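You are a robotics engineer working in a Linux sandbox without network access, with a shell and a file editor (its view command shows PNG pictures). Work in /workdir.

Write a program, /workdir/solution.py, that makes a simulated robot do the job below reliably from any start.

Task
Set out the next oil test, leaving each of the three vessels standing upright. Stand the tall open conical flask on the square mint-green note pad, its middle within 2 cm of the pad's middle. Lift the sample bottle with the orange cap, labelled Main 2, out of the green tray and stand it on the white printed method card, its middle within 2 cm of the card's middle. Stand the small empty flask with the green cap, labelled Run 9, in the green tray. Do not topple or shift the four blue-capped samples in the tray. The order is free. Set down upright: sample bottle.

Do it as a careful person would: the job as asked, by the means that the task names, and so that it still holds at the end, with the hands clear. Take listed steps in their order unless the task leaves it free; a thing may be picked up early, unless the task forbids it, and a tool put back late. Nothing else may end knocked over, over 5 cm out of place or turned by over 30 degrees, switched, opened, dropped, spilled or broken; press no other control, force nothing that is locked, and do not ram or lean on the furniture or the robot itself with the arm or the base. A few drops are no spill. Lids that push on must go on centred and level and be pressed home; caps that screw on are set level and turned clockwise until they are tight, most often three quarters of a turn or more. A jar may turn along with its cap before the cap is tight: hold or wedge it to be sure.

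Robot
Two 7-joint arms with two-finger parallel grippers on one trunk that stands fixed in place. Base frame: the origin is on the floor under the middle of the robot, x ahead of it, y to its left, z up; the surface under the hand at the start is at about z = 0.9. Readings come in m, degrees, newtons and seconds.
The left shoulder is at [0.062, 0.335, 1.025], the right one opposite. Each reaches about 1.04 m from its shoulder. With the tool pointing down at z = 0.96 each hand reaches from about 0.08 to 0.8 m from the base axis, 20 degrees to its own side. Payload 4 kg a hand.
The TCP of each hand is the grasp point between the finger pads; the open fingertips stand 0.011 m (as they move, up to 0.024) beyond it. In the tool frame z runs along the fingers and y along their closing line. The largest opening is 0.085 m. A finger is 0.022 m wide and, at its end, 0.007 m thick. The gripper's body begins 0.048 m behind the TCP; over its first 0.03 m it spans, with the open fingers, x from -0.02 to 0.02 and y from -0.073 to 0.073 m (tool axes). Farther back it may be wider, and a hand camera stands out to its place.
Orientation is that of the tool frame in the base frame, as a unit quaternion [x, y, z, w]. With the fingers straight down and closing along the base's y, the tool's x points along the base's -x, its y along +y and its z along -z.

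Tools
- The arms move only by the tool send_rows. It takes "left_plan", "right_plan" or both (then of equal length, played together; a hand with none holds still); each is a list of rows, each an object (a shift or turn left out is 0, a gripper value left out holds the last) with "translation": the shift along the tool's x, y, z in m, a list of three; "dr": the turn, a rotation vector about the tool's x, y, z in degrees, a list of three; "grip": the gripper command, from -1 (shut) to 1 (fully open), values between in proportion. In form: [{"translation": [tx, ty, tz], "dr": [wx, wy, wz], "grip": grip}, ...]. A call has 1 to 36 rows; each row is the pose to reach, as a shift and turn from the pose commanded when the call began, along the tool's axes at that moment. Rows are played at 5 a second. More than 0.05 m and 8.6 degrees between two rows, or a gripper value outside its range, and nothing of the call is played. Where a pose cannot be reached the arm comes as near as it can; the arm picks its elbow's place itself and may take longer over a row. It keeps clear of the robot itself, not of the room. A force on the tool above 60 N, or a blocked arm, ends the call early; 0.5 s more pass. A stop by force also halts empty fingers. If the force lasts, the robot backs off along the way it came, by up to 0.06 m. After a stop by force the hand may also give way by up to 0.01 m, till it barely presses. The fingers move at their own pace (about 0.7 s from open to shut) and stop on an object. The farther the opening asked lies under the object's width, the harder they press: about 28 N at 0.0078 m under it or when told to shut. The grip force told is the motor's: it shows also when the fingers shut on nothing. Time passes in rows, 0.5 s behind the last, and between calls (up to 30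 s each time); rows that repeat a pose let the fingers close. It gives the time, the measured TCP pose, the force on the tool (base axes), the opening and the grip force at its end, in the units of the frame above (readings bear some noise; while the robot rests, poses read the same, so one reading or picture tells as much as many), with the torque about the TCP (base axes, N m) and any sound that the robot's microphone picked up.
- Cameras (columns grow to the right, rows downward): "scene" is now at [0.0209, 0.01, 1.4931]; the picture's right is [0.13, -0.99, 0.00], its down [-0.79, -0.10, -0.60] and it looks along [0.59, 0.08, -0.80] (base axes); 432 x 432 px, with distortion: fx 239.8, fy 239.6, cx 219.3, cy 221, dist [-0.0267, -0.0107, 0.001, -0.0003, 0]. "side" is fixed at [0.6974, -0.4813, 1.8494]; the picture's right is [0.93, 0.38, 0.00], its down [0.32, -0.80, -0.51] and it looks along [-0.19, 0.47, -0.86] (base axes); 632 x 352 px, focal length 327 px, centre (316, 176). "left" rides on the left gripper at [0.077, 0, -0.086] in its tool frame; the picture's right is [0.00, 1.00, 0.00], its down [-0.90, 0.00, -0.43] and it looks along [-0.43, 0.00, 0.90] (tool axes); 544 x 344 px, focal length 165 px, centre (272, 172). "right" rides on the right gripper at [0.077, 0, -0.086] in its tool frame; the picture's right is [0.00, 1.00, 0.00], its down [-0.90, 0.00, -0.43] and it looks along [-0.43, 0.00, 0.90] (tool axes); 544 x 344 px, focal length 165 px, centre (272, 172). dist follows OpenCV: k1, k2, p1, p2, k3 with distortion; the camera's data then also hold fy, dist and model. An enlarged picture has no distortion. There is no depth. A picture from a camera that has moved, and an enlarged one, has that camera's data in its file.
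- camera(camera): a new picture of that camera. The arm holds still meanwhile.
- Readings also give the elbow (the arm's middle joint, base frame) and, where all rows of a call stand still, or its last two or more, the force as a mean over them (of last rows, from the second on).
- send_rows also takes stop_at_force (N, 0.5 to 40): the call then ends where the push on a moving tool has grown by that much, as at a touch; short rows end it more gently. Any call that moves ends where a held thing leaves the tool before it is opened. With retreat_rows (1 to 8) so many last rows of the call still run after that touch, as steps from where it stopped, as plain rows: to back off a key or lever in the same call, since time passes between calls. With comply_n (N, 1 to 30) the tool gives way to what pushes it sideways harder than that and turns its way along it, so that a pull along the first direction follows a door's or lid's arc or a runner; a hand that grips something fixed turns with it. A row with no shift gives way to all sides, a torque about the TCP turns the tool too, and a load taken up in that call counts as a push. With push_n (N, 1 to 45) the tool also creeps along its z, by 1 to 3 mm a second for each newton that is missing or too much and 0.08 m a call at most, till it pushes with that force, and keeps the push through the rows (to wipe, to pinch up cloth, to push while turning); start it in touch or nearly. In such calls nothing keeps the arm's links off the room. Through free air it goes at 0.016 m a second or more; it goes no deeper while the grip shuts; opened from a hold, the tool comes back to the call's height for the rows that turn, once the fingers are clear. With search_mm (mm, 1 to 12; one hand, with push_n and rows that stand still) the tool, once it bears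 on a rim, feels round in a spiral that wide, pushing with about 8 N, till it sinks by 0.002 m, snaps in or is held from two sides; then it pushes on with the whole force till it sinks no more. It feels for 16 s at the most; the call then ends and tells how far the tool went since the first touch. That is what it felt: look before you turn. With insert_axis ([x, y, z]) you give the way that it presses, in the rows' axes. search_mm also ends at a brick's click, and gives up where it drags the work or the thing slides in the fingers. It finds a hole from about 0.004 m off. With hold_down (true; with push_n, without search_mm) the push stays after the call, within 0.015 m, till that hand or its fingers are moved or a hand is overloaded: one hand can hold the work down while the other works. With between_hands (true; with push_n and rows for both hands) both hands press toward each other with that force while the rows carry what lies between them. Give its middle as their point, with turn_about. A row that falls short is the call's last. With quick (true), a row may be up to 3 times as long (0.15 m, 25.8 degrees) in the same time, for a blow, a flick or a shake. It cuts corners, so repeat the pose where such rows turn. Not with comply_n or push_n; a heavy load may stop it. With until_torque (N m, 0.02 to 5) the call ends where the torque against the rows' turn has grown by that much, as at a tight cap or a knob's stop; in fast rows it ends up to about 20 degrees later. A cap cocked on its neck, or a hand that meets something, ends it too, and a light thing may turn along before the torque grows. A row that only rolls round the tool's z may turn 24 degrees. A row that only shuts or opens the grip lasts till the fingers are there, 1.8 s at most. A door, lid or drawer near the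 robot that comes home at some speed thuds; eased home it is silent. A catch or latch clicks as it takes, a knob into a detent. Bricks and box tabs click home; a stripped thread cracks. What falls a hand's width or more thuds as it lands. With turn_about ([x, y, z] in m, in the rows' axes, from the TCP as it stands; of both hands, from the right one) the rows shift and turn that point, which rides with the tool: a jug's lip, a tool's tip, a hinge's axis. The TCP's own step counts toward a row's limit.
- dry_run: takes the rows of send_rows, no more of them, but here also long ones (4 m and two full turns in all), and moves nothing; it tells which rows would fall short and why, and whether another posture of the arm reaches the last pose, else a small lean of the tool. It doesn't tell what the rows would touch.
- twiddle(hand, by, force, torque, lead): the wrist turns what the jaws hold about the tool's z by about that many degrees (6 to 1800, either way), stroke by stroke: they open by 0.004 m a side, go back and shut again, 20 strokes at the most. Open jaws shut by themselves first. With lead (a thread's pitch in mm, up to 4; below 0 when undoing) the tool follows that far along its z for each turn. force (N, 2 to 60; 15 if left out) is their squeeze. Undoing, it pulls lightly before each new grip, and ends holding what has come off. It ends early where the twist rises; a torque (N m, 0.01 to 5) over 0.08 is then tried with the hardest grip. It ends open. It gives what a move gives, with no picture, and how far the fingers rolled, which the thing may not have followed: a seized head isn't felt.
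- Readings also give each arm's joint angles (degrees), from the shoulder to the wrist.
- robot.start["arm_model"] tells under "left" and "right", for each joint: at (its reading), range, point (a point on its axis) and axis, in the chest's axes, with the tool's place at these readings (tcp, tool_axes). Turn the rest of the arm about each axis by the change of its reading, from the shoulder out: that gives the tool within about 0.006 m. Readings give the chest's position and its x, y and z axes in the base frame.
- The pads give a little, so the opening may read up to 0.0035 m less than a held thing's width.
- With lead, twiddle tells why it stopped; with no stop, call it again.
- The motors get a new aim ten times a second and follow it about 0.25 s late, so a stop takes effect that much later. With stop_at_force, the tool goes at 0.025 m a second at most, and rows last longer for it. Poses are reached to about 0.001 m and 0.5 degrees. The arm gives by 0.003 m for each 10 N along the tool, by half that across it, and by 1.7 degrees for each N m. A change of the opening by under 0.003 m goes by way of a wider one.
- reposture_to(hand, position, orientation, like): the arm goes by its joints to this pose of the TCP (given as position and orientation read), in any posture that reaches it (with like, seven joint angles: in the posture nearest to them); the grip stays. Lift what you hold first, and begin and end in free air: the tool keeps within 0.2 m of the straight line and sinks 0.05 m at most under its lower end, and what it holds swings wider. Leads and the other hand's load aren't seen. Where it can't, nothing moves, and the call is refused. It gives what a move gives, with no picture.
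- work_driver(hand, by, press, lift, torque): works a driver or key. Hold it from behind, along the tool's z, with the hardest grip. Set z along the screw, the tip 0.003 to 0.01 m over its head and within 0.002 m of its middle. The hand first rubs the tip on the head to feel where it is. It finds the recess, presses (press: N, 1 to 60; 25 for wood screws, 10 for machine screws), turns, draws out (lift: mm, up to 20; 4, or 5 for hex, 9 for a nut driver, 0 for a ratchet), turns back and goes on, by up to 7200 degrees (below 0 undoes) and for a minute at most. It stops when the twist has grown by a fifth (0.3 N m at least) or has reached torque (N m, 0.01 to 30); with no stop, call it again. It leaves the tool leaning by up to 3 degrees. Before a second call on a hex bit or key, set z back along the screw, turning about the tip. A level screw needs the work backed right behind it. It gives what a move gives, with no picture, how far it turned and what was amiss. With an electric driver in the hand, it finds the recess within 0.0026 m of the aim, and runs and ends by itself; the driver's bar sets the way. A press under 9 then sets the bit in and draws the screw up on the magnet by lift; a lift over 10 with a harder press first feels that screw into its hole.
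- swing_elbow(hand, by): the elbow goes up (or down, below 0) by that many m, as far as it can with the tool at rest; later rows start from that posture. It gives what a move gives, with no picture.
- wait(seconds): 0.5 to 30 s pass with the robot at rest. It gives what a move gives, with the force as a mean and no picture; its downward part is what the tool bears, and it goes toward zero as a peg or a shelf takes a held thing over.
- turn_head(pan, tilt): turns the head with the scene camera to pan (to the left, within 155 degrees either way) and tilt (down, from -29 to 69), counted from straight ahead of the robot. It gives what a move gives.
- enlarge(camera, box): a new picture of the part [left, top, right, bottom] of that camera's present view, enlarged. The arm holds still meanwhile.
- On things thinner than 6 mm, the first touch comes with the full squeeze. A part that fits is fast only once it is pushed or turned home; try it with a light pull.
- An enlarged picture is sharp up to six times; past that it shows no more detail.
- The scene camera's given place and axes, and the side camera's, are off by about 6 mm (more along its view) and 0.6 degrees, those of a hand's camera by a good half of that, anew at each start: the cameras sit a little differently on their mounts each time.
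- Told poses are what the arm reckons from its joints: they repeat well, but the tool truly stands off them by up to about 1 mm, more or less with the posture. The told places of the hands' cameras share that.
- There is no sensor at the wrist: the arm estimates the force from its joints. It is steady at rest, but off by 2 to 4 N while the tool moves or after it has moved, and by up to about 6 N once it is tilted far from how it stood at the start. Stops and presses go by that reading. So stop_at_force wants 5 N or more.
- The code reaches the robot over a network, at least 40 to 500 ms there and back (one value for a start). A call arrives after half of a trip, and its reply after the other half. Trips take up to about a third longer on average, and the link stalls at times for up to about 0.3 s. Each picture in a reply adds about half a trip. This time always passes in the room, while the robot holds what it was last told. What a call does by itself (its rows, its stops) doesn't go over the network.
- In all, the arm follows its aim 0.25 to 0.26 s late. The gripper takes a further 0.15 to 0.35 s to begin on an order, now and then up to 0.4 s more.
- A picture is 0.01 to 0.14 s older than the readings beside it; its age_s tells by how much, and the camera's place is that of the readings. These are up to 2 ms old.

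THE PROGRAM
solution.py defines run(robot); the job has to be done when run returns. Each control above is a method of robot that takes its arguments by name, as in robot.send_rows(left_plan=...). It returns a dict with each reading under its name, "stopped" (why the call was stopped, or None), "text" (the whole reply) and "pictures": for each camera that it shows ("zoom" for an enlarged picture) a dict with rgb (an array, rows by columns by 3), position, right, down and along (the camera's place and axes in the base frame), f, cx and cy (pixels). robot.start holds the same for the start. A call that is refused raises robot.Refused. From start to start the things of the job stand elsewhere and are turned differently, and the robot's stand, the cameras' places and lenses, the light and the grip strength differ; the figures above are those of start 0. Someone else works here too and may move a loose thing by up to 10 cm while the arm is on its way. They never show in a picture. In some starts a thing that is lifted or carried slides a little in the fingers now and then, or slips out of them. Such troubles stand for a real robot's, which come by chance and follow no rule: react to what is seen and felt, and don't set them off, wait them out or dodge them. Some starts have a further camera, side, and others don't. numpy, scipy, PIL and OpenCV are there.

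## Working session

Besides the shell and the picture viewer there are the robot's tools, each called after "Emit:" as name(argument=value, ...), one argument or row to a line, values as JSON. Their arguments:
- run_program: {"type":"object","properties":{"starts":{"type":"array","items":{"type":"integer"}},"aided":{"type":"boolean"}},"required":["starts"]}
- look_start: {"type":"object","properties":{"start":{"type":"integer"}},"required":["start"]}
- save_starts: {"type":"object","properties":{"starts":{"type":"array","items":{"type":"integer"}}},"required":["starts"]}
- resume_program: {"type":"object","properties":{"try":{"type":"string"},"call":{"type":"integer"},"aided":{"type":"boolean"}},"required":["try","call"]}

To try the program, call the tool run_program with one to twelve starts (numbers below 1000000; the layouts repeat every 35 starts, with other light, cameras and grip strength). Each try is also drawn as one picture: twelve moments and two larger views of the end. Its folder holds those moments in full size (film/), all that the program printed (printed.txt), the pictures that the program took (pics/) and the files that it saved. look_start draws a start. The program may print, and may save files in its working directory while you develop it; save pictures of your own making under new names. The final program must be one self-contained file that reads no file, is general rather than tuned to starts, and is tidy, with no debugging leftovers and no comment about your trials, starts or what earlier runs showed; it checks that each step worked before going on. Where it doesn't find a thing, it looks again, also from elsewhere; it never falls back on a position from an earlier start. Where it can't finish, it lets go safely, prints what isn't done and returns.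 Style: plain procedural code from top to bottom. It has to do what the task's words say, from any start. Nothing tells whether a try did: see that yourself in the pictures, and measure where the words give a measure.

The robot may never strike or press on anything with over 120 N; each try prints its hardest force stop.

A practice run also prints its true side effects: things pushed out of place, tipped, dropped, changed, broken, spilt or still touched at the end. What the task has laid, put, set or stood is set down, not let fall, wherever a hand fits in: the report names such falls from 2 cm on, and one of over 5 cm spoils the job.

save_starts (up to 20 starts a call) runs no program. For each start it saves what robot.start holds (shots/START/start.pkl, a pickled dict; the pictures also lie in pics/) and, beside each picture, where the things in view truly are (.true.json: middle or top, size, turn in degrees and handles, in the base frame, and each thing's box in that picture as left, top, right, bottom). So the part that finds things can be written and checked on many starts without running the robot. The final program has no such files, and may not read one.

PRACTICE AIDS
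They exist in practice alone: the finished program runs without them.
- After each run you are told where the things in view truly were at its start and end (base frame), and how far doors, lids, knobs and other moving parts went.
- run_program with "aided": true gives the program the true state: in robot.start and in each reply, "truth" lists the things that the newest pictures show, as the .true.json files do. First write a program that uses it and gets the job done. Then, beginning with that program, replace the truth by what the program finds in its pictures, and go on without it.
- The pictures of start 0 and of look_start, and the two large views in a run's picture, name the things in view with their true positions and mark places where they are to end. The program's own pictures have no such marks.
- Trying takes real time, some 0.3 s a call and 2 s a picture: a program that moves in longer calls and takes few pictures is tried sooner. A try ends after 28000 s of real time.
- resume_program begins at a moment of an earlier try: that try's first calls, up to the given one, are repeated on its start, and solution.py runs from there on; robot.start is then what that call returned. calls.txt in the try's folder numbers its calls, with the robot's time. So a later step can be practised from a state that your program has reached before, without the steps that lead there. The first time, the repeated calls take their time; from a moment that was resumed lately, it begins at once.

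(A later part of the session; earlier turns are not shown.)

Emit:
run_program(
  starts=[711,712,713,714,715,716,717,718,719,720,721,722],
)

```text
start 711: the program ran to its end; ended at 139 s after 198 calls; force stops 0; side effects: none; picture: runs/019_start711/film.png
truly, at the start (base frame, m): conical flask middle [0.357, 0.275, 0.972], turned -45.0 degrees; mint note pad middle [0.334, -0.094, 0.904], turned -93.0 degrees; sample bottle middle [0.812, -0.246, 0.942], turned -135.0 degrees; method card middle [0.636, -0.214, 0.9], turned -93.0 degrees; sample flask middle [0.33, -0.2, 0.945], turned -90.0 degrees; green tray top [0.805, -0.169, 0.903], turned -90.0 degrees; sample flask middle [0.778, -0.095, 0.949], turned -132.0 degrees; sample flask middle [0.843, -0.187, 0.949], turned -128.0 degrees; sample bottle middle [0.76, -0.164, 0.942], turned -128.0 degrees; sample bottle middle [0.742, -0.215, 0.942], turned -140.0 degrees; mantle heat switch middle [0.538, 0.176, 0.964], turned to -0.0 degrees (shut 0.0, open 24.0); stirrer dial middle [0.531, 0.231, 0.965], turned to 0.0 degrees (shut 0.0, open 270.0); screw cap middle [0.33, -0.2, 0.985], turned -90.0 degrees; boiling flask middle [0.676, 0.187, 1.081], turned -90.0 degrees; white blanking plug middle [0.557, -0.073, 0.911], turned -90.0 degrees; blue shop towel middle [0.52, -0.093, 0.9], its own corners [[0.448, 0.04, 0.902], [0.456, -0.23, 0.9], [0.591, -0.226, 0.9], [0.583, 0.044, 0.9]], 100% lying open
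truly, at the end (base frame, m): conical flask middle [0.334, -0.094, 0.98], turned -93.0 degrees; mint note pad middle [0.334, -0.094, 0.904], turned -93.0 degrees; sample bottle middle [0.637, -0.212, 0.939], turned -130.0 degrees; method card middle [0.636, -0.214, 0.9], turned -92.0 degrees; sample flask middle [0.858, -0.117, 0.949], turned -153.0 degrees; green tray top [0.805, -0.169, 0.903], turned -90.0 degrees; sample flask middle [0.778, -0.095, 0.949], turned -132.0 degrees; sample flask middle [0.843, -0.187, 0.949], turned -128.0 degrees; sample bottle middle [0.76, -0.164, 0.942], turned -128.0 degrees; sample bottle middle [0.742, -0.215, 0.942], turned -140.0 degrees; joint clamp lock screw middle [0.622, 0.387, 1.134], turned to 0.0 degrees (shut 0.0, open 180.0); stirrer dial middle [0.531, 0.231, 0.965], turned to 0.0 degrees (shut 0.0, open 270.0); cork ring middle [0.55, -0.45, 0.915], turned -90.0 degrees; black joint clamp middle [0.63, 0.41, 1.133], turned to 0.0 degrees (shut 0.0, open 100.0); mantle heat switch middle [0.538, 0.176, 0.964], turned to -0.0 degrees (shut 0.0, open 24.0); big flange clamp middle [0.663, 0.262, 1.243], turned to -0.0 degrees (shut 0.0, open 60.0)
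truly, parts that move: mantle heat switch turns from 0 (shut) to 24 (open) degrees: -0 at the start, -0 to -0 on the way, -0 at the end; stirrer dial turns from 0 (shut) to 270 (open) degrees: 0 at the start, 0 to 0 on the way, 0 at the end; big flange clamp turns from 0 (shut) to 60 (open) degrees: -0 at the start, -0 to -0 on the way, -0 at the end; joint clamp lock screw turns from 0 (shut) to 180 (open) degrees: 0 at the start, 0 to 0 on the way, 0 at the end; black joint clamp turns from 0 (shut) to 100 (open) degrees: 0 at the start, 0 to 0 on the way, 0 at the end
All three vessels are set out.

start 712: the program ran to its end; ended at 212 s after 198 calls; force stops 0; side effects: none; picture: runs/019_start712/film.png
truly, at the start (base frame, m): conical flask middle [0.338, 0.209, 0.972], turned 119.0 degrees; mint note pad middle [0.401, -0.053, 0.904], turned 172.0 degrees; sample bottle middle [0.812, -0.246, 0.942], turned -135.0 degrees; method card middle [0.636, -0.214, 0.9], turned -93.0 degrees; sample flask middle [0.33, -0.2, 0.945], turned -90.0 degrees; green tray top [0.805, -0.169, 0.903], turned -90.0 degrees; sample flask middle [0.778, -0.095, 0.949], turned -132.0 degrees; sample flask middle [0.843, -0.187, 0.949], turned -128.0 degrees; sample bottle middle [0.76, -0.164, 0.942], turned -128.0 degrees; sample bottle middle [0.742, -0.215, 0.942], turned -140.0 degrees; screw cap middle [0.33, -0.2, 0.985], turned -90.0 degrees; mantle heat switch middle [0.538, 0.176, 0.964], turned to -0.0 degrees (shut 0.0, open 24.0); stirrer dial middle [0.531, 0.231, 0.965], turned to 0.0 degrees (shut 0.0, open 270.0); steel elbow middle [0.676, 0.22, 1.216], turned -90.0 degrees; big flange clamp middle [0.663, 0.262, 1.243],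 turned to -0.0 degrees (shut 0.0, open 60.0); boiling flask middle [0.676, 0.187, 1.081], turned -90.0 degrees
truly, at the end (base frame, m): conical flask middle [0.401, -0.053, 0.98], turned 95.0 degrees; mint note pad middle [0.401, -0.053, 0.904], turned 172.0 degrees; sample bottle middle [0.636, -0.213, 0.939], turned -130.0 degrees; method card middle [0.637, -0.214, 0.9], turned -92.0 degrees; sample flask middle [0.856, -0.116, 0.949], turned -153.0 degrees; green tray top [0.805, -0.169, 0.903], turned -90.0 degrees; sample flask middle [0.778, -0.095, 0.949], turned -132.0 degrees; sample flask middle [0.843, -0.187, 0.949], turned -128.0 degrees; sample bottle middle [0.76, -0.164, 0.942], turned -128.0 degrees; sample bottle middle [0.742, -0.215, 0.942], turned -140.0 degrees; joint clamp lock screw middle [0.622, 0.387, 1.134], turned to 0.0 degrees (shut 0.0, open 180.0); stirrer dial middle [0.531, 0.231, 0.965], turned to 0.0 degrees (shut 0.0, open 270.0); cork ring middle [0.55, -0.45, 0.915], turned -90.0 degrees; black joint clamp middle [0.63, 0.41, 1.133], turned to 0.0 degrees (shut 0.0, open 100.0); big flange clamp middle [0.663, 0.262, 1.243], turned to -0.0 degrees (shut 0.0, open 60.0); steel elbow middle [0.676, 0.22, 1.216], turned -90.0 degrees
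truly, parts that move: mantle heat switch turns from 0 (shut) to 24 (open) degrees: -0 at the start, -0 to -0 on the way, -0 at the end; stirrer dial turns from 0 (shut) to 270 (open) degrees: 0 at the start, 0 to 0 on the way, 0 at the end; big flange clamp turns from 0 (shut) to 60 (open) degrees: -0 at the start, -0 to -0 on the way, -0 at the end; joint clamp lock screw turns from 0 (shut) to 180 (open) degrees: 0 at the start, 0 to 0 on the way, 0 at the end; black joint clamp turns from 0 (shut) to 100 (open) degrees: 0 at the start, 0 to 0 on the way, 0 at the end
All three vessels are set out.

start 713: the program ran to its end; ended at 156 s after 205 calls; force stops 0; side effects: none; picture: runs/019_start713/film.png
truly, at the start (base frame, m): conical flask middle [0.377, 0.31, 0.972], turned 4.0 degrees; mint note pad middle [0.385, -0.11, 0.904], turned -9.0 degrees; sample bottle middle [0.812, -0.246, 0.942], turned -135.0 degrees; method card middle [0.636, -0.214, 0.9], turned -93.0 degrees; sample flask middle [0.33, -0.2, 0.945], turned -90.0 degrees; sample flask middle [0.778, -0.095, 0.949], turned -132.0 degrees; sample flask middle [0.843, -0.187, 0.949], turned -128.0 degrees; sample bottle middle [0.76, -0.164, 0.942], turned -128.0 degrees; sample bottle middle [0.742, -0.215, 0.942], turned -140.0 degrees; screw cap middle [0.33, -0.2, 0.985], turned -90.0 degrees; mantle heat switch middle [0.538, 0.176, 0.964], turned to -0.0 degrees (shut 0.0, open 24.0); stirrer dial middle [0.531, 0.231, 0.965], turned to 0.0 degrees (shut 0.0, open 270.0); steel elbow middle [0.676, 0.22, 1.216], turned -90.0 degrees; boiling flask middle [0.676, 0.187, 1.081], turned -90.0 degrees; big flange clamp middle [0.663, 0.262, 1.243],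 turned to -0.0 degrees (shut 0.0, open 60.0); blue shop towel middle [0.52, -0.093, 0.9], its own corners [[0.448, 0.04, 0.902], [0.456, -0.23, 0.9], [0.591, -0.226, 0.9], [0.583, 0.044, 0.9]], 100% lying open
truly, at the end (base frame, m): conical flask middle [0.385, -0.111, 0.98], turned -45.0 degrees; mint note pad middle [0.385, -0.11, 0.904], turned -9.0 degrees; sample bottle middle [0.637, -0.211, 0.939], turned -130.0 degrees; method card middle [0.636, -0.213, 0.9], turned -92.0 degrees; sample flask middle [0.855, -0.113, 0.949], turned -151.0 degrees; sample flask middle [0.778, -0.095, 0.949], turned -132.0 degrees; sample flask middle [0.843, -0.187, 0.949], turned -128.0 degrees; sample bottle middle [0.76, -0.164, 0.942], turned -128.0 degrees; sample bottle middle [0.742, -0.215, 0.942], turned -140.0 degrees; stirrer dial middle [0.531, 0.231, 0.965], turned to 0.0 degrees (shut 0.0, open 270.0); cork ring middle [0.55, -0.45, 0.915], turned -90.0 degrees; black joint clamp middle [0.63, 0.41, 1.133], turned to 0.0 degrees (shut 0.0, open 100.0); big flange clamp middle [0.663, 0.262, 1.243], turned to -0.0 degrees (shut 0.0, open 60.0); steel elbow middle [0.676, 0.22, 1.216], turned -90.0 degrees; lab beaker middle [0.63, -0.67, 0.947], turned -60.0 degrees; boiling flask middle [0.676, 0.187, 1.081], turned -90.0 degrees
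truly, parts that move: mantle heat switch turns from 0 (shut) to 24 (open) degrees: -0 at the start, -0 to -0 on the way, -0 at the end; stirrer dial turns from 0 (shut) to 270 (open) degrees: 0 at the start, 0 to 0 on the way, 0 at the end; big flange clamp turns from 0 (shut) to 60 (open) degrees: -0 at the start, -0 to -0 on the way, -0 at the end; black joint clamp turns from 0 (shut) to 100 (open) degrees: 0 at the start, 0 to 0 on the way, 0 at the end; joint clamp lock screw turns from 0 (shut) to 180 (open) degrees: 0 at the start, 0 to 0 on the way, 0 at the end
All three vessels are set out.

start 714: the program ran to its end; ended at 164 s after 219 calls; force stops 0; side effects: none; picture: runs/019_start714/film.png
truly, at the start (base frame, m): conical flask middle [0.432, 0.339, 0.972], turned -155.0 degrees; mint note pad middle [0.33, -0.015, 0.904], turned -43.0 degrees; sample bottle middle [0.862, -0.196, 0.942], turned -135.0 degrees; method card middle [0.686, -0.163, 0.9], turned -93.0 degrees; sample flask middle [0.38, -0.15, 0.945], turned -90.0 degrees; green tray top [0.855, -0.119, 0.903], turned -90.0 degrees; sample flask middle [0.828, -0.045, 0.949], turned -132.0 degrees; sample flask middle [0.893, -0.137, 0.949], turned -128.0 degrees; sample bottle middle [0.81, -0.114, 0.942], turned -128.0 degrees; sample bottle middle [0.792, -0.165, 0.942], turned -140.0 degrees; screw cap middle [0.38, -0.15, 0.985], turned -90.0 degrees; mantle heat switch middle [0.588, 0.227, 0.964], turned to -0.0 degrees (shut 0.0, open 24.0); stirrer dial middle [0.581, 0.282, 0.965], turned to 0.0 degrees (shut 0.0, open 270.0); blue shop towel middle [0.57, -0.043, 0.9], its own corners [[0.498, 0.09, 0.902], [0.506, -0.18, 0.9], [0.641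, -0.176, 0.9], [0.633, 0.094, 0.9]], 100% lying open; cork ring middle [0.6, -0.4, 0.915], turned -90.0 degrees; steel hose barb middle [0.595, -0.049, 0.914], turned -90.0 degrees
truly, at the end (base frame, m): conical flask middle [0.328, -0.013, 0.98], turned 155.0 degrees; mint note pad middle [0.33, -0.015, 0.904], turned -43.0 degrees; sample bottle middle [0.689, -0.163, 0.939], turned -129.0 degrees; method card middle [0.687, -0.163, 0.9], turned -92.0 degrees; sample flask middle [0.91, -0.066, 0.949], turned -142.0 degrees; green tray top [0.856, -0.119, 0.903], turned -90.0 degrees; sample flask middle [0.829, -0.045, 0.949], turned -132.0 degrees; sample flask middle [0.894, -0.137, 0.949], turned -128.0 degrees; sample bottle middle [0.81, -0.114, 0.942], turned -128.0 degrees; sample bottle middle [0.792, -0.165, 0.942], turned -140.0 degrees; stirrer dial middle [0.581, 0.282, 0.965], turned to 0.0 degrees (shut 0.0, open 270.0); mantle heat switch middle [0.588, 0.227, 0.964], turned to -0.0 degrees (shut 0.0, open 24.0); cork ring middle [0.6, -0.4, 0.915], turned -90.0 degrees; joint clamp lock screw middle [0.672, 0.438, 1.134], turned to 0.0 degrees (shut 0.0, open 180.0); lab beaker middle [0.68, -0.62, 0.947], turned -60.0 degrees; big flange clamp middle [0.713, 0.312, 1.243], turned to -0.0 degrees (shut 0.0, open 60.0)
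truly, parts that move: mantle heat switch turns from 0 (shut) to 24 (open) degrees: -0 at the start, -0 to -0 on the way, -0 at the end; stirrer dial turns from 0 (shut) to 270 (open) degrees: 0 at the start, 0 to 0 on the way, 0 at the end; big flange clamp turns from 0 (shut) to 60 (open) degrees: -0 at the start, -0 to -0 on the way, -0 at the end; black joint clamp turns from 0 (shut) to 100 (open) degrees: 0 at the start, 0 to 0 on the way, 0 at the end; joint clamp lock screw turns from 0 (shut) to 180 (open) degrees: 0 at the start, 0 to 0 on the way, 0 at the end
All three vessels are set out.

start 715: the program ran to its end; ended at 201 s after 260 calls; force stops 0; side effects: none; picture: runs/019_start715/film.png
truly, at the start (base frame, m): conical flask middle [0.395, 0.267, 0.972], turned -80.0 degrees; mint note pad middle [0.26, -0.018, 0.904], turned 88.0 degrees; sample bottle middle [0.812, -0.246, 0.942], turned -135.0 degrees; method card middle [0.636, -0.213, 0.9], turned -93.0 degrees; sample flask middle [0.33, -0.2, 0.945], turned -90.0 degrees; green tray top [0.805, -0.169, 0.903], turned -90.0 degrees; sample flask middle [0.778, -0.095, 0.949], turned -132.0 degrees; sample flask middle [0.843, -0.187, 0.949], turned -128.0 degrees; sample bottle middle [0.76, -0.164, 0.942], turned -128.0 degrees; sample bottle middle [0.742, -0.215, 0.942], turned -140.0 degrees; screw cap middle [0.33, -0.2, 0.985], turned -90.0 degrees; mantle heat switch middle [0.538, 0.177, 0.964], turned to -0.0 degrees (shut 0.0, open 24.0); stirrer dial middle [0.531, 0.232, 0.965], turned to 0.0 degrees (shut 0.0, open 270.0); steel elbow middle [0.676, 0.22, 1.216], turned -90.0 degrees; big flange clamp middle [0.663, 0.262, 1.243], turned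 to -0.0 degrees (shut 0.0, open 60.0); boiling flask middle [0.676, 0.188, 1.081], turned -90.0 degrees
truly, at the end (base frame, m): conical flask middle [0.26, -0.017, 0.98], turned 144.0 degrees; mint note pad middle [0.26, -0.018, 0.904], turned 88.0 degrees; sample bottle middle [0.636, -0.212, 0.939], turned -139.0 degrees; method card middle [0.637, -0.214, 0.9], turned -93.0 degrees; sample flask middle [0.855, -0.114, 0.949], turned -151.0 degrees; green tray top [0.806, -0.169, 0.903], turned -90.0 degrees; sample flask middle [0.779, -0.095, 0.949], turned -132.0 degrees; sample flask middle [0.844, -0.187, 0.949], turned -128.0 degrees; sample bottle middle [0.76, -0.164, 0.942], turned -128.0 degrees; sample bottle middle [0.742, -0.215, 0.942], turned -140.0 degrees; stirrer dial middle [0.531, 0.232, 0.965], turned to 0.0 degrees (shut 0.0, open 270.0); joint clamp lock screw middle [0.622, 0.388, 1.134], turned to 0.0 degrees (shut 0.0, open 180.0); cork ring middle [0.55, -0.45, 0.915], turned -90.0 degrees; black joint clamp middle [0.63, 0.41, 1.133], turned to 0.0 degrees (shut 0.0, open 100.0); mantle heat switch middle [0.538, 0.177, 0.964], turned to -0.0 degrees (shut 0.0, open 24.0); big flange clamp middle [0.663, 0.262, 1.243], turned to -0.0 degrees (shut 0.0, open 60.0)
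truly, parts that move: mantle heat switch turns from 0 (shut) to 24 (open) degrees: -0 at the start, -0 to -0 on the way, -0 at the end; stirrer dial turns from 0 (shut) to 270 (open) degrees: 0 at the start, 0 to 0 on the way, 0 at the end; big flange clamp turns from 0 (shut) to 60 (open) degrees: -0 at the start, -0 to -0 on the way, -0 at the end; joint clamp lock screw turns from 0 (shut) to 180 (open) degrees: 0 at the start, 0 to 0 on the way, 0 at the end; black joint clamp turns from 0 (shut) to 100 (open) degrees: 0 at the start, 0 to 0 on the way, 0 at the end
sample bottle: it slipped out of the fingers
conical flask: it slid in the fingers
All three vessels are set out.

start 716: the program ran to its end; ended at 271 s after 206 calls; force stops 0; side effects: none; picture: runs/019_start716/film.png
truly, at the start (base frame, m): conical flask middle [0.392, 0.121, 0.972], turned -70.0 degrees; mint note pad middle [0.317, -0.008, 0.904], turned -17.0 degrees; sample bottle middle [0.862, -0.196, 0.942], turned -135.0 degrees; method card middle [0.686, -0.164, 0.9], turned -93.0 degrees; sample flask middle [0.38, -0.15, 0.945], turned -90.0 degrees; green tray top [0.855, -0.119, 0.903], turned -90.0 degrees; sample flask middle [0.828, -0.045, 0.949], turned -132.0 degrees; sample flask middle [0.893, -0.137, 0.949], turned -128.0 degrees; sample bottle middle [0.81, -0.114, 0.942], turned -128.0 degrees; sample bottle middle [0.792, -0.165, 0.942], turned -140.0 degrees; screw cap middle [0.38, -0.15, 0.985], turned -90.0 degrees; mantle heat switch middle [0.588, 0.226, 0.964], turned to -0.0 degrees (shut 0.0, open 24.0); blue shop towel middle [0.57, -0.043, 0.9], its own corners [[0.498, 0.09, 0.902], [0.506, -0.18, 0.9], [0.641, -0.176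, 0.9], [0.633, 0.094, 0.9]], 100% lying open; cork ring middle [0.6, -0.4, 0.915], turned -90.0 degrees; steel hose barb middle [0.595, -0.049, 0.914], turned -90.0 degrees; white blanking plug middle [0.607, -0.023, 0.911], turned -90.0 degrees
truly, at the end (base frame, m): conical flask middle [0.316, -0.006, 0.98], turned -90.0 degrees; mint note pad middle [0.317, -0.008, 0.904], turned -17.0 degrees; sample bottle middle [0.687, -0.161, 0.939], turned -130.0 degrees; method card middle [0.687, -0.163, 0.9], turned -92.0 degrees; sample flask middle [0.906, -0.062, 0.949], turned -142.0 degrees; green tray top [0.855, -0.119, 0.903], turned -90.0 degrees; sample flask middle [0.828, -0.045, 0.949], turned -132.0 degrees; sample flask middle [0.893, -0.137, 0.949], turned -128.0 degrees; sample bottle middle [0.81, -0.114, 0.942], turned -128.0 degrees; sample bottle middle [0.792, -0.165, 0.942], turned -140.0 degrees; stirrer dial middle [0.581, 0.281, 0.965], turned to 0.0 degrees (shut 0.0, open 270.0); mantle heat switch middle [0.588, 0.226, 0.964], turned to -0.0 degrees (shut 0.0, open 24.0); cork ring middle [0.6, -0.4, 0.915], turned -90.0 degrees; lab beaker middle [0.68, -0.62, 0.947], turned -60.0 degrees; big flange clamp middle [0.713, 0.312, 1.243], turned to -0.0 degrees (shut 0.0, open 60.0); black joint clamp middle [0.68, 0.46, 1.133], turned to 0.0 degrees (shut 0.0, open 100.0)
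truly, parts that move: mantle heat switch turns from 0 (shut) to 24 (open) degrees: -0 at the start, -0 to -0 on the way, -0 at the end; stirrer dial turns from 0 (shut) to 270 (open) degrees: 0 at the start, 0 to 0 on the way, 0 at the end; big flange clamp turns from 0 (shut) to 60 (open) degrees: -0 at the start, -0 to -0 on the way, -0 at the end; black joint clamp turns from 0 (shut) to 100 (open) degrees: 0 at the start, 0 to 0 on the way, 0 at the end; joint clamp lock screw turns from 0 (shut) to 180 (open) degrees: 0 at the start, 0 to 0 on the way, 0 at the end
All three vessels are set out.

start 717: the program ran to its end; ended at 167 s after 205 calls; force stops 0; side effects: none; picture: runs/019_start717/film.png
truly, at the start (base frame, m): conical flask middle [0.434, 0.2, 0.972], turned -102.0 degrees; mint note pad middle [0.377, -0.1, 0.904], turned 79.0 degrees; sample bottle middle [0.862, -0.246, 0.942], turned -135.0 degrees; method card middle [0.686, -0.214, 0.9], turned -93.0 degrees; sample flask middle [0.38, -0.2, 0.945], turned -90.0 degrees; green tray top [0.855, -0.169, 0.903], turned -90.0 degrees; sample flask middle [0.828, -0.095, 0.949], turned -132.0 degrees; sample flask middle [0.893, -0.187, 0.949], turned -128.0 degrees; sample bottle middle [0.81, -0.164, 0.942], turned -128.0 degrees; sample bottle middle [0.792, -0.215, 0.942], turned -140.0 degrees; screw cap middle [0.38, -0.2, 0.985], turned -90.0 degrees; mantle heat switch middle [0.588, 0.176, 0.964], turned to -0.0 degrees (shut 0.0, open 24.0); stirrer dial middle [0.581, 0.231, 0.965], turned to 0.0 degrees (shut 0.0, open 270.0); steel elbow middle [0.726, 0.22, 1.216], turned -90.0 degrees; big flange clamp middle [0.713, 0.262, 1.243], turned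 to -0.0 degrees (shut 0.0, open 60.0); blue shop towel middle [0.57, -0.093, 0.9], its own corners [[0.498, 0.04, 0.902], [0.506, -0.23, 0.9], [0.641, -0.226, 0.9], [0.633, 0.044, 0.9]], 100% lying open
truly, at the end (base frame, m): conical flask middle [0.377, -0.1, 0.98], turned -136.0 degrees; mint note pad middle [0.377, -0.1, 0.904], turned 79.0 degrees; sample bottle middle [0.689, -0.212, 0.939], turned -130.0 degrees; method card middle [0.687, -0.213, 0.9], turned -92.0 degrees; sample flask middle [0.911, -0.115, 0.949], turned -148.0 degrees; green tray top [0.855, -0.169, 0.903], turned -90.0 degrees; sample flask middle [0.828, -0.095, 0.949], turned -132.0 degrees; sample flask middle [0.893, -0.187, 0.949], turned -128.0 degrees; sample bottle middle [0.81, -0.164, 0.942], turned -128.0 degrees; sample bottle middle [0.792, -0.215, 0.942], turned -140.0 degrees; cork ring middle [0.6, -0.45, 0.915], turned -90.0 degrees; stirrer dial middle [0.581, 0.231, 0.965], turned to 0.0 degrees (shut 0.0, open 270.0); joint clamp lock screw middle [0.672, 0.387, 1.134], turned to 0.0 degrees (shut 0.0, open 180.0); mantle heat switch middle [0.588, 0.176, 0.964], turned to -0.0 degrees (shut 0.0, open 24.0); black joint clamp middle [0.68, 0.41, 1.133], turned to 0.0 degrees (shut 0.0, open 100.0); big flange clamp middle [0.713, 0.262, 1.243], turned to -0.0 degrees (shut 0.0, open 60.0)
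truly, parts that move: mantle heat switch turns from 0 (shut) to 24 (open) degrees: -0 at the start, -0 to -0 on the way, -0 at the end; stirrer dial turns from 0 (shut) to 270 (open) degrees: 0 at the start, 0 to 0 on the way, 0 at the end; big flange clamp turns from 0 (shut) to 60 (open) degrees: -0 at the start, -0 to -0 on the way, -0 at the end; joint clamp lock screw turns from 0 (shut) to 180 (open) degrees: 0 at the start, 0 to 0 on the way, 0 at the end; black joint clamp turns from 0 (shut) to 100 (open) degrees: 0 at the start, 0 to 0 on the way, 0 at the end
All three vessels are set out.

start 718: the program ran to its end; ended at 164 s after 198 calls; force stops 0; side effects: none; picture: runs/019_start718/film.png
truly, at the start (base frame, m): conical flask middle [0.293, 0.286, 0.972], turned -135.0 degrees; mint note pad middle [0.385, -0.074, 0.904], turned -84.0 degrees; sample bottle middle [0.812, -0.246, 0.942], turned -135.0 degrees; method card middle [0.636, -0.214, 0.9], turned -93.0 degrees; sample flask middle [0.33, -0.2, 0.945], turned -90.0 degrees; green tray top [0.805, -0.169, 0.903], turned -90.0 degrees; sample flask middle [0.778, -0.095, 0.949], turned -132.0 degrees; sample flask middle [0.843, -0.187, 0.949], turned -128.0 degrees; sample bottle middle [0.76, -0.164, 0.942], turned -128.0 degrees; sample bottle middle [0.742, -0.215, 0.942], turned -140.0 degrees; screw cap middle [0.33, -0.2, 0.985], turned -90.0 degrees; mantle heat switch middle [0.538, 0.176, 0.964], turned to -0.0 degrees (shut 0.0, open 24.0); stirrer dial middle [0.531, 0.231, 0.965], turned to 0.0 degrees (shut 0.0, open 270.0); steel elbow middle [0.676, 0.22, 1.216], turned -90.0 degrees; boiling flask middle [0.676, 0.187, 1.081], turned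 -90.0 degrees; big flange clamp middle [0.663, 0.262, 1.243], turned to -0.0 degrees (shut 0.0, open 60.0)
truly, at the end (base frame, m): conical flask middle [0.384, -0.072, 0.98], turned -176.0 degrees; mint note pad middle [0.385, -0.074, 0.904], turned -84.0 degrees; sample bottle middle [0.64, -0.215, 0.939], turned -130.0 degrees; method card middle [0.636, -0.213, 0.9], turned -92.0 degrees; sample flask middle [0.858, -0.117, 0.949], turned -152.0 degrees; green tray top [0.805, -0.169, 0.903], turned -90.0 degrees; sample flask middle [0.778, -0.095, 0.949], turned -132.0 degrees; sample flask middle [0.843, -0.187, 0.949], turned -128.0 degrees; sample bottle middle [0.76, -0.164, 0.942], turned -128.0 degrees; sample bottle middle [0.742, -0.215, 0.942], turned -140.0 degrees; joint clamp lock screw middle [0.622, 0.387, 1.134], turned to 0.0 degrees (shut 0.0, open 180.0); cork ring middle [0.55, -0.45, 0.915], turned -90.0 degrees; stirrer dial middle [0.531, 0.231, 0.965], turned to 0.0 degrees (shut 0.0, open 270.0); black joint clamp middle [0.63, 0.41, 1.133], turned to 0.0 degrees (shut 0.0, open 100.0); mantle heat switch middle [0.538, 0.176, 0.964], turned to -0.0 degrees (shut 0.0, open 24.0); big flange clamp middle [0.663, 0.262, 1.243], turned to -0.0 degrees (shut 0.0, open 60.0)
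truly, parts that move: mantle heat switch turns from 0 (shut) to 24 (open) degrees: -0 at the start, -0 to -0 on the way, -0 at the end; stirrer dial turns from 0 (shut) to 270 (open) degrees: 0 at the start, 0 to 0 on the way, 0 at the end; big flange clamp turns from 0 (shut) to 60 (open) degrees: -0 at the start, -0 to -0 on the way, -0 at the end; joint clamp lock screw turns from 0 (shut) to 180 (open) degrees: 0 at the start, 0 to 0 on the way, 0 at the end; black joint clamp turns from 0 (shut) to 100 (open) degrees: 0 at the start, 0 to 0 on the way, 0 at the end
All three vessels are set out.

start 719: the program ran to its end; ended at 157 s after 198 calls; force stops 0; side effects: none; picture: runs/019_start719/film.png
truly, at the start (base frame, m): conical flask middle [0.276, 0.332, 0.972], turned 14.0 degrees; mint note pad middle [0.293, 0.003, 0.904], turned 23.0 degrees; sample bottle middle [0.812, -0.246, 0.942], turned -135.0 degrees; method card middle [0.636, -0.214, 0.9], turned -93.0 degrees; sample flask middle [0.33, -0.2, 0.945], turned -90.0 degrees; sample flask middle [0.778, -0.095, 0.949], turned -132.0 degrees; sample flask middle [0.843, -0.187, 0.949], turned -128.0 degrees; sample bottle middle [0.76, -0.164, 0.942], turned -128.0 degrees; sample bottle middle [0.742, -0.215, 0.942], turned -140.0 degrees; mantle heat switch middle [0.538, 0.176, 0.964], turned to -0.0 degrees (shut 0.0, open 24.0); stirrer dial middle [0.531, 0.231, 0.965], turned to 0.0 degrees (shut 0.0, open 270.0); screw cap middle [0.33, -0.2, 0.985], turned -90.0 degrees; boiling flask middle [0.676, 0.187, 1.081], turned -90.0 degrees; steel elbow middle [0.676, 0.22, 1.216], turned -90.0 degrees; white blanking plug middle [0.557, -0.073, 0.911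], turned -90.0 degrees; heating mantle middle [0.684, 0.205, 0.999], turned -90.0 degrees
truly, at the end (base frame, m): conical flask middle [0.295, 0.001, 0.98], turned -36.0 degrees; mint note pad middle [0.293, 0.003, 0.904], turned 23.0 degrees; sample bottle middle [0.637, -0.216, 0.939], turned -129.0 degrees; method card middle [0.636, -0.213, 0.9], turned -93.0 degrees; sample flask middle [0.859, -0.114, 0.949], turned -151.0 degrees; sample flask middle [0.778, -0.095, 0.949], turned -132.0 degrees; sample flask middle [0.843, -0.187, 0.949], turned -128.0 degrees; sample bottle middle [0.76, -0.164, 0.942], turned -128.0 degrees; sample bottle middle [0.742, -0.215, 0.942], turned -140.0 degrees; stirrer dial middle [0.531, 0.231, 0.965], turned to 0.0 degrees (shut 0.0, open 270.0); joint clamp lock screw middle [0.622, 0.387, 1.134], turned to 0.0 degrees (shut 0.0, open 180.0); cork ring middle [0.55, -0.45, 0.915], turned -90.0 degrees; black joint clamp middle [0.63, 0.41, 1.133], turned to 0.0 degrees (shut 0.0, open 100.0); mantle heat switch middle [0.538, 0.176, 0.964], turned to -0.0 degrees (shut 0.0, open 24.0); big flange clamp middle [0.663, 0.262, 1.243], turned to -0.0 degrees (shut 0.0, open 60.0); steel elbow middle [0.676, 0.22, 1.216], turned -90.0 degrees
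truly, parts that move: mantle heat switch turns from 0 (shut) to 24 (open) degrees: -0 at the start, -0 to -0 on the way, -0 at the end; stirrer dial turns from 0 (shut) to 270 (open) degrees: 0 at the start, 0 to 0 on the way, 0 at the end; big flange clamp turns from 0 (shut) to 60 (open) degrees: -0 at the start, -0 to -0 on the way, -0 at the end; joint clamp lock screw turns from 0 (shut) to 180 (open) degrees: 0 at the start, 0 to 0 on the way, 0 at the end; black joint clamp turns from 0 (shut) to 100 (open) degrees: 0 at the start, 0 to 0 on the way, 0 at the end
All three vessels are set out.

start 720: the program ran to its end; ended at 254 s after 207 calls; force stops 0; side effects: none; picture: runs/019_start720/film.png
truly, at the start (base frame, m): conical flask middle [0.275, 0.108, 0.972], turned 115.0 degrees; mint note pad middle [0.331, -0.076, 0.904], turned -70.0 degrees; sample bottle middle [0.812, -0.246, 0.942], turned -135.0 degrees; method card middle [0.636, -0.214, 0.9], turned -93.0 degrees; sample flask middle [0.33, -0.2, 0.945], turned -90.0 degrees; green tray top [0.805, -0.169, 0.903], turned -90.0 degrees; sample flask middle [0.778, -0.095, 0.949], turned -132.0 degrees; sample flask middle [0.843, -0.187, 0.949], turned -128.0 degrees; sample bottle middle [0.76, -0.164, 0.942], turned -128.0 degrees; sample bottle middle [0.742, -0.215, 0.942], turned -140.0 degrees; screw cap middle [0.33, -0.2, 0.985], turned -90.0 degrees; mantle heat switch middle [0.538, 0.176, 0.964], turned to -0.0 degrees (shut 0.0, open 24.0); stirrer dial middle [0.531, 0.231, 0.965], turned to 0.0 degrees (shut 0.0, open 270.0); blue shop towel middle [0.52, -0.093, 0.9], its own corners [[0.448, 0.04, 0.902], [0.456, -0.23, 0.9], [0.591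, -0.226, 0.9], [0.583, 0.044, 0.9]], 100% lying open; white blanking plug middle [0.557, -0.073, 0.911], turned -90.0 degrees; steel hose barb middle [0.545, -0.099, 0.914], turned -90.0 degrees
truly, at the end (base frame, m): conical flask middle [0.331, -0.075, 0.98], turned 105.0 degrees; mint note pad middle [0.331, -0.076, 0.904], turned -70.0 degrees; sample bottle middle [0.639, -0.216, 0.939], turned -130.0 degrees; method card middle [0.637, -0.213, 0.9], turned -92.0 degrees; sample flask middle [0.863, -0.117, 0.949], turned -153.0 degrees; green tray top [0.805, -0.169, 0.903], turned -90.0 degrees; sample flask middle [0.778, -0.095, 0.949], turned -132.0 degrees; sample flask middle [0.843, -0.187, 0.949], turned -128.0 degrees; sample bottle middle [0.76, -0.164, 0.942], turned -128.0 degrees; sample bottle middle [0.742, -0.215, 0.942], turned -140.0 degrees; stirrer dial middle [0.531, 0.231, 0.965], turned to 0.0 degrees (shut 0.0, open 270.0); joint clamp lock screw middle [0.622, 0.387, 1.134], turned to 0.0 degrees (shut 0.0, open 180.0); cork ring middle [0.55, -0.45, 0.915], turned -90.0 degrees; black joint clamp middle [0.63, 0.41, 1.133], turned to 0.0 degrees (shut 0.0, open 100.0); mantle heat switch middle [0.538, 0.176, 0.964], turned to -0.0 degrees (shut 0.0, open 24.0); big flange clamp middle [0.663, 0.262, 1.243], turned to -0.0 degrees (shut 0.0, open 60.0)
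truly, parts that move: mantle heat switch turns from 0 (shut) to 24 (open) degrees: -0 at the start, -0 to -0 on the way, -0 at the end; stirrer dial turns from 0 (shut) to 270 (open) degrees: 0 at the start, 0 to 0 on the way, 0 at the end; joint clamp lock screw turns from 0 (shut) to 180 (open) degrees: 0 at the start, 0 to 0 on the way, 0 at the end; black joint clamp turns from 0 (shut) to 100 (open) degrees: 0 at the start, 0 to 0 on the way, 0 at the end; big flange clamp turns from 0 (shut) to 60 (open) degrees: -0 at the start, -0 to -0 on the way, -0 at the end
All three vessels are set out.

start 721: the program ran to its end; ended at 172 s after 201 calls; force stops 0; side effects: none; picture: runs/019_start721/film.png
truly, at the start (base frame, m): conical flask middle [0.439, 0.186, 0.972], turned -100.0 degrees; mint note pad middle [0.359, 0.026, 0.904], turned 34.0 degrees; sample bottle middle [0.862, -0.146, 0.942], turned -135.0 degrees; method card middle [0.686, -0.113, 0.9], turned -93.0 degrees; sample flask middle [0.38, -0.1, 0.945], turned -90.0 degrees; green tray top [0.855, -0.069, 0.903], turned -90.0 degrees; sample flask middle [0.828, 0.005, 0.949], turned -132.0 degrees; sample flask middle [0.893, -0.087, 0.949], turned -128.0 degrees; sample bottle middle [0.81, -0.064, 0.942], turned -128.0 degrees; sample bottle middle [0.792, -0.115, 0.942], turned -140.0 degrees; screw cap middle [0.38, -0.1, 0.985], turned -90.0 degrees; cork ring middle [0.6, -0.35, 0.915], turned -90.0 degrees; blue shop towel middle [0.57, 0.007, 0.9], its own corners [[0.498, 0.14, 0.902], [0.506, -0.13, 0.9], [0.641, -0.126, 0.9], [0.633, 0.144, 0.9]], 100% lying open; steel hose barb middle [0.595, 0.001, 0.914], turned -90.0 degrees; centring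 ring middle [0.623, -0.016, 0.905], turned -90.0 degrees; white blanking plug middle [0.607, 0.028, 0.911], turned -90.0 degrees
truly, at the end (base frame, m): conical flask middle [0.358, 0.028, 0.98], turned -125.0 degrees; mint note pad middle [0.359, 0.026, 0.904], turned 34.0 degrees; sample bottle middle [0.687, -0.111, 0.939], turned -129.0 degrees; method card middle [0.687, -0.113, 0.9], turned -92.0 degrees; sample flask middle [0.911, -0.018, 0.949], turned -147.0 degrees; green tray top [0.856, -0.069, 0.903], turned -90.0 degrees; sample flask middle [0.829, 0.005, 0.949], turned -132.0 degrees; sample flask middle [0.894, -0.087, 0.949], turned -128.0 degrees; sample bottle middle [0.81, -0.064, 0.942], turned -128.0 degrees; sample bottle middle [0.792, -0.115, 0.942], turned -140.0 degrees; stirrer dial middle [0.581, 0.332, 0.965], turned to 0.0 degrees (shut 0.0, open 270.0); mantle heat switch middle [0.588, 0.277, 0.964], turned to -0.0 degrees (shut 0.0, open 24.0); lab beaker middle [0.68, -0.57, 0.947], turned -60.0 degrees; cork ring middle [0.6, -0.35, 0.915], turned -90.0 degrees; big flange clamp middle [0.713, 0.362, 1.243], turned to -0.0 degrees (shut 0.0, open 60.0); steel elbow middle [0.726, 0.32, 1.216], turned -90.0 degrees
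truly, parts that move: mantle heat switch turns from 0 (shut) to 24 (open) degrees: -0 at the start, -0 to -0 on the way, -0 at the end; stirrer dial turns from 0 (shut) to 270 (open) degrees: 0 at the start, 0 to 0 on the way, 0 at the end; big flange clamp turns from 0 (shut) to 60 (open) degrees: -0 at the start, -0 to -0 on the way, -0 at the end
All three vessels are set out.

start 722: the program ran to its end; ended at 163 s after 198 calls; force stops 0; side effects: none; picture: runs/019_start722/film.png
truly, at the start (base frame, m): conical flask middle [0.416, 0.267, 0.972], turned 81.0 degrees; mint note pad middle [0.309, -0.095, 0.904], turned 155.0 degrees; sample bottle middle [0.812, -0.246, 0.942], turned -135.0 degrees; method card middle [0.636, -0.214, 0.9], turned -93.0 degrees; sample flask middle [0.33, -0.2, 0.945], turned -90.0 degrees; green tray top [0.805, -0.169, 0.903], turned -90.0 degrees; sample flask middle [0.778, -0.095, 0.949], turned -132.0 degrees; sample flask middle [0.843, -0.187, 0.949], turned -128.0 degrees; sample bottle middle [0.76, -0.164, 0.942], turned -128.0 degrees; sample bottle middle [0.742, -0.215, 0.942], turned -140.0 degrees; mantle heat switch middle [0.538, 0.176, 0.964], turned to -0.0 degrees (shut 0.0, open 24.0); stirrer dial middle [0.531, 0.231, 0.965], turned to 0.0 degrees (shut 0.0, open 270.0); screw cap middle [0.33, -0.2, 0.985], turned -90.0 degrees; boiling flask middle [0.676, 0.187, 1.081], turned -90.0 degrees; steel elbow middle [0.676, 0.22, 1.216], turned -90.0 degrees; heating mantle middle [0.684, 0.205, 0.999], turned -90.0 degrees
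truly, at the end (base frame, m): conical flask middle [0.308, -0.093, 0.98], turned 32.0 degrees; mint note pad middle [0.309, -0.095, 0.904], turned 155.0 degrees; sample bottle middle [0.635, -0.214, 0.939], turned -129.0 degrees; method card middle [0.636, -0.213, 0.9], turned -92.0 degrees; sample flask middle [0.857, -0.115, 0.949], turned -154.0 degrees; green tray top [0.805, -0.169, 0.903], turned -90.0 degrees; sample flask middle [0.778, -0.095, 0.949], turned -132.0 degrees; sample flask middle [0.843, -0.187, 0.949], turned -128.0 degrees; sample bottle middle [0.76, -0.164, 0.942], turned -128.0 degrees; sample bottle middle [0.742, -0.215, 0.942], turned -140.0 degrees; stirrer dial middle [0.531, 0.231, 0.965], turned to 0.0 degrees (shut 0.0, open 270.0); joint clamp lock screw middle [0.622, 0.387, 1.134], turned to 0.0 degrees (shut 0.0, open 180.0); cork ring middle [0.55, -0.45, 0.915], turned -90.0 degrees; black joint clamp middle [0.63, 0.41, 1.133], turned to 0.0 degrees (shut 0.0, open 100.0); big flange clamp middle [0.663, 0.262, 1.243], turned to -0.0 degrees (shut 0.0, open 60.0); steel elbow middle [0.676, 0.22, 1.216], turned -90.0 degrees
truly, parts that move: mantle heat switch turns from 0 (shut) to 24 (open) degrees: -0 at the start, -0 to -0 on the way, -0 at the end; stirrer dial turns from 0 (shut) to 270 (open) degrees: 0 at the start, 0 to 0 on the way, 0 at the end; big flange clamp turns from 0 (shut) to 60 (open) degrees: -0 at the start, -0 to -0 on the way, -0 at the end; black joint clamp turns from 0 (shut) to 100 (open) degrees: 0 at the start, 0 to 0 on the way, 0 at the end; joint clamp lock screw turns from 0 (shut) to 180 (open) degrees: 0 at the start, 0 to 0 on the way, 0 at the end
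All three vessels are set out.
```

```bash
cd /workdir; md5sum solution.py dev/final_v3.py; wc -l solution.py
```

```text
efe154080b5d5f997de5c4ad958c2c6e  solution.py
efe154080b5d5f997de5c4ad958c2c6e  dev/final_v3.py
858 solution.py
```

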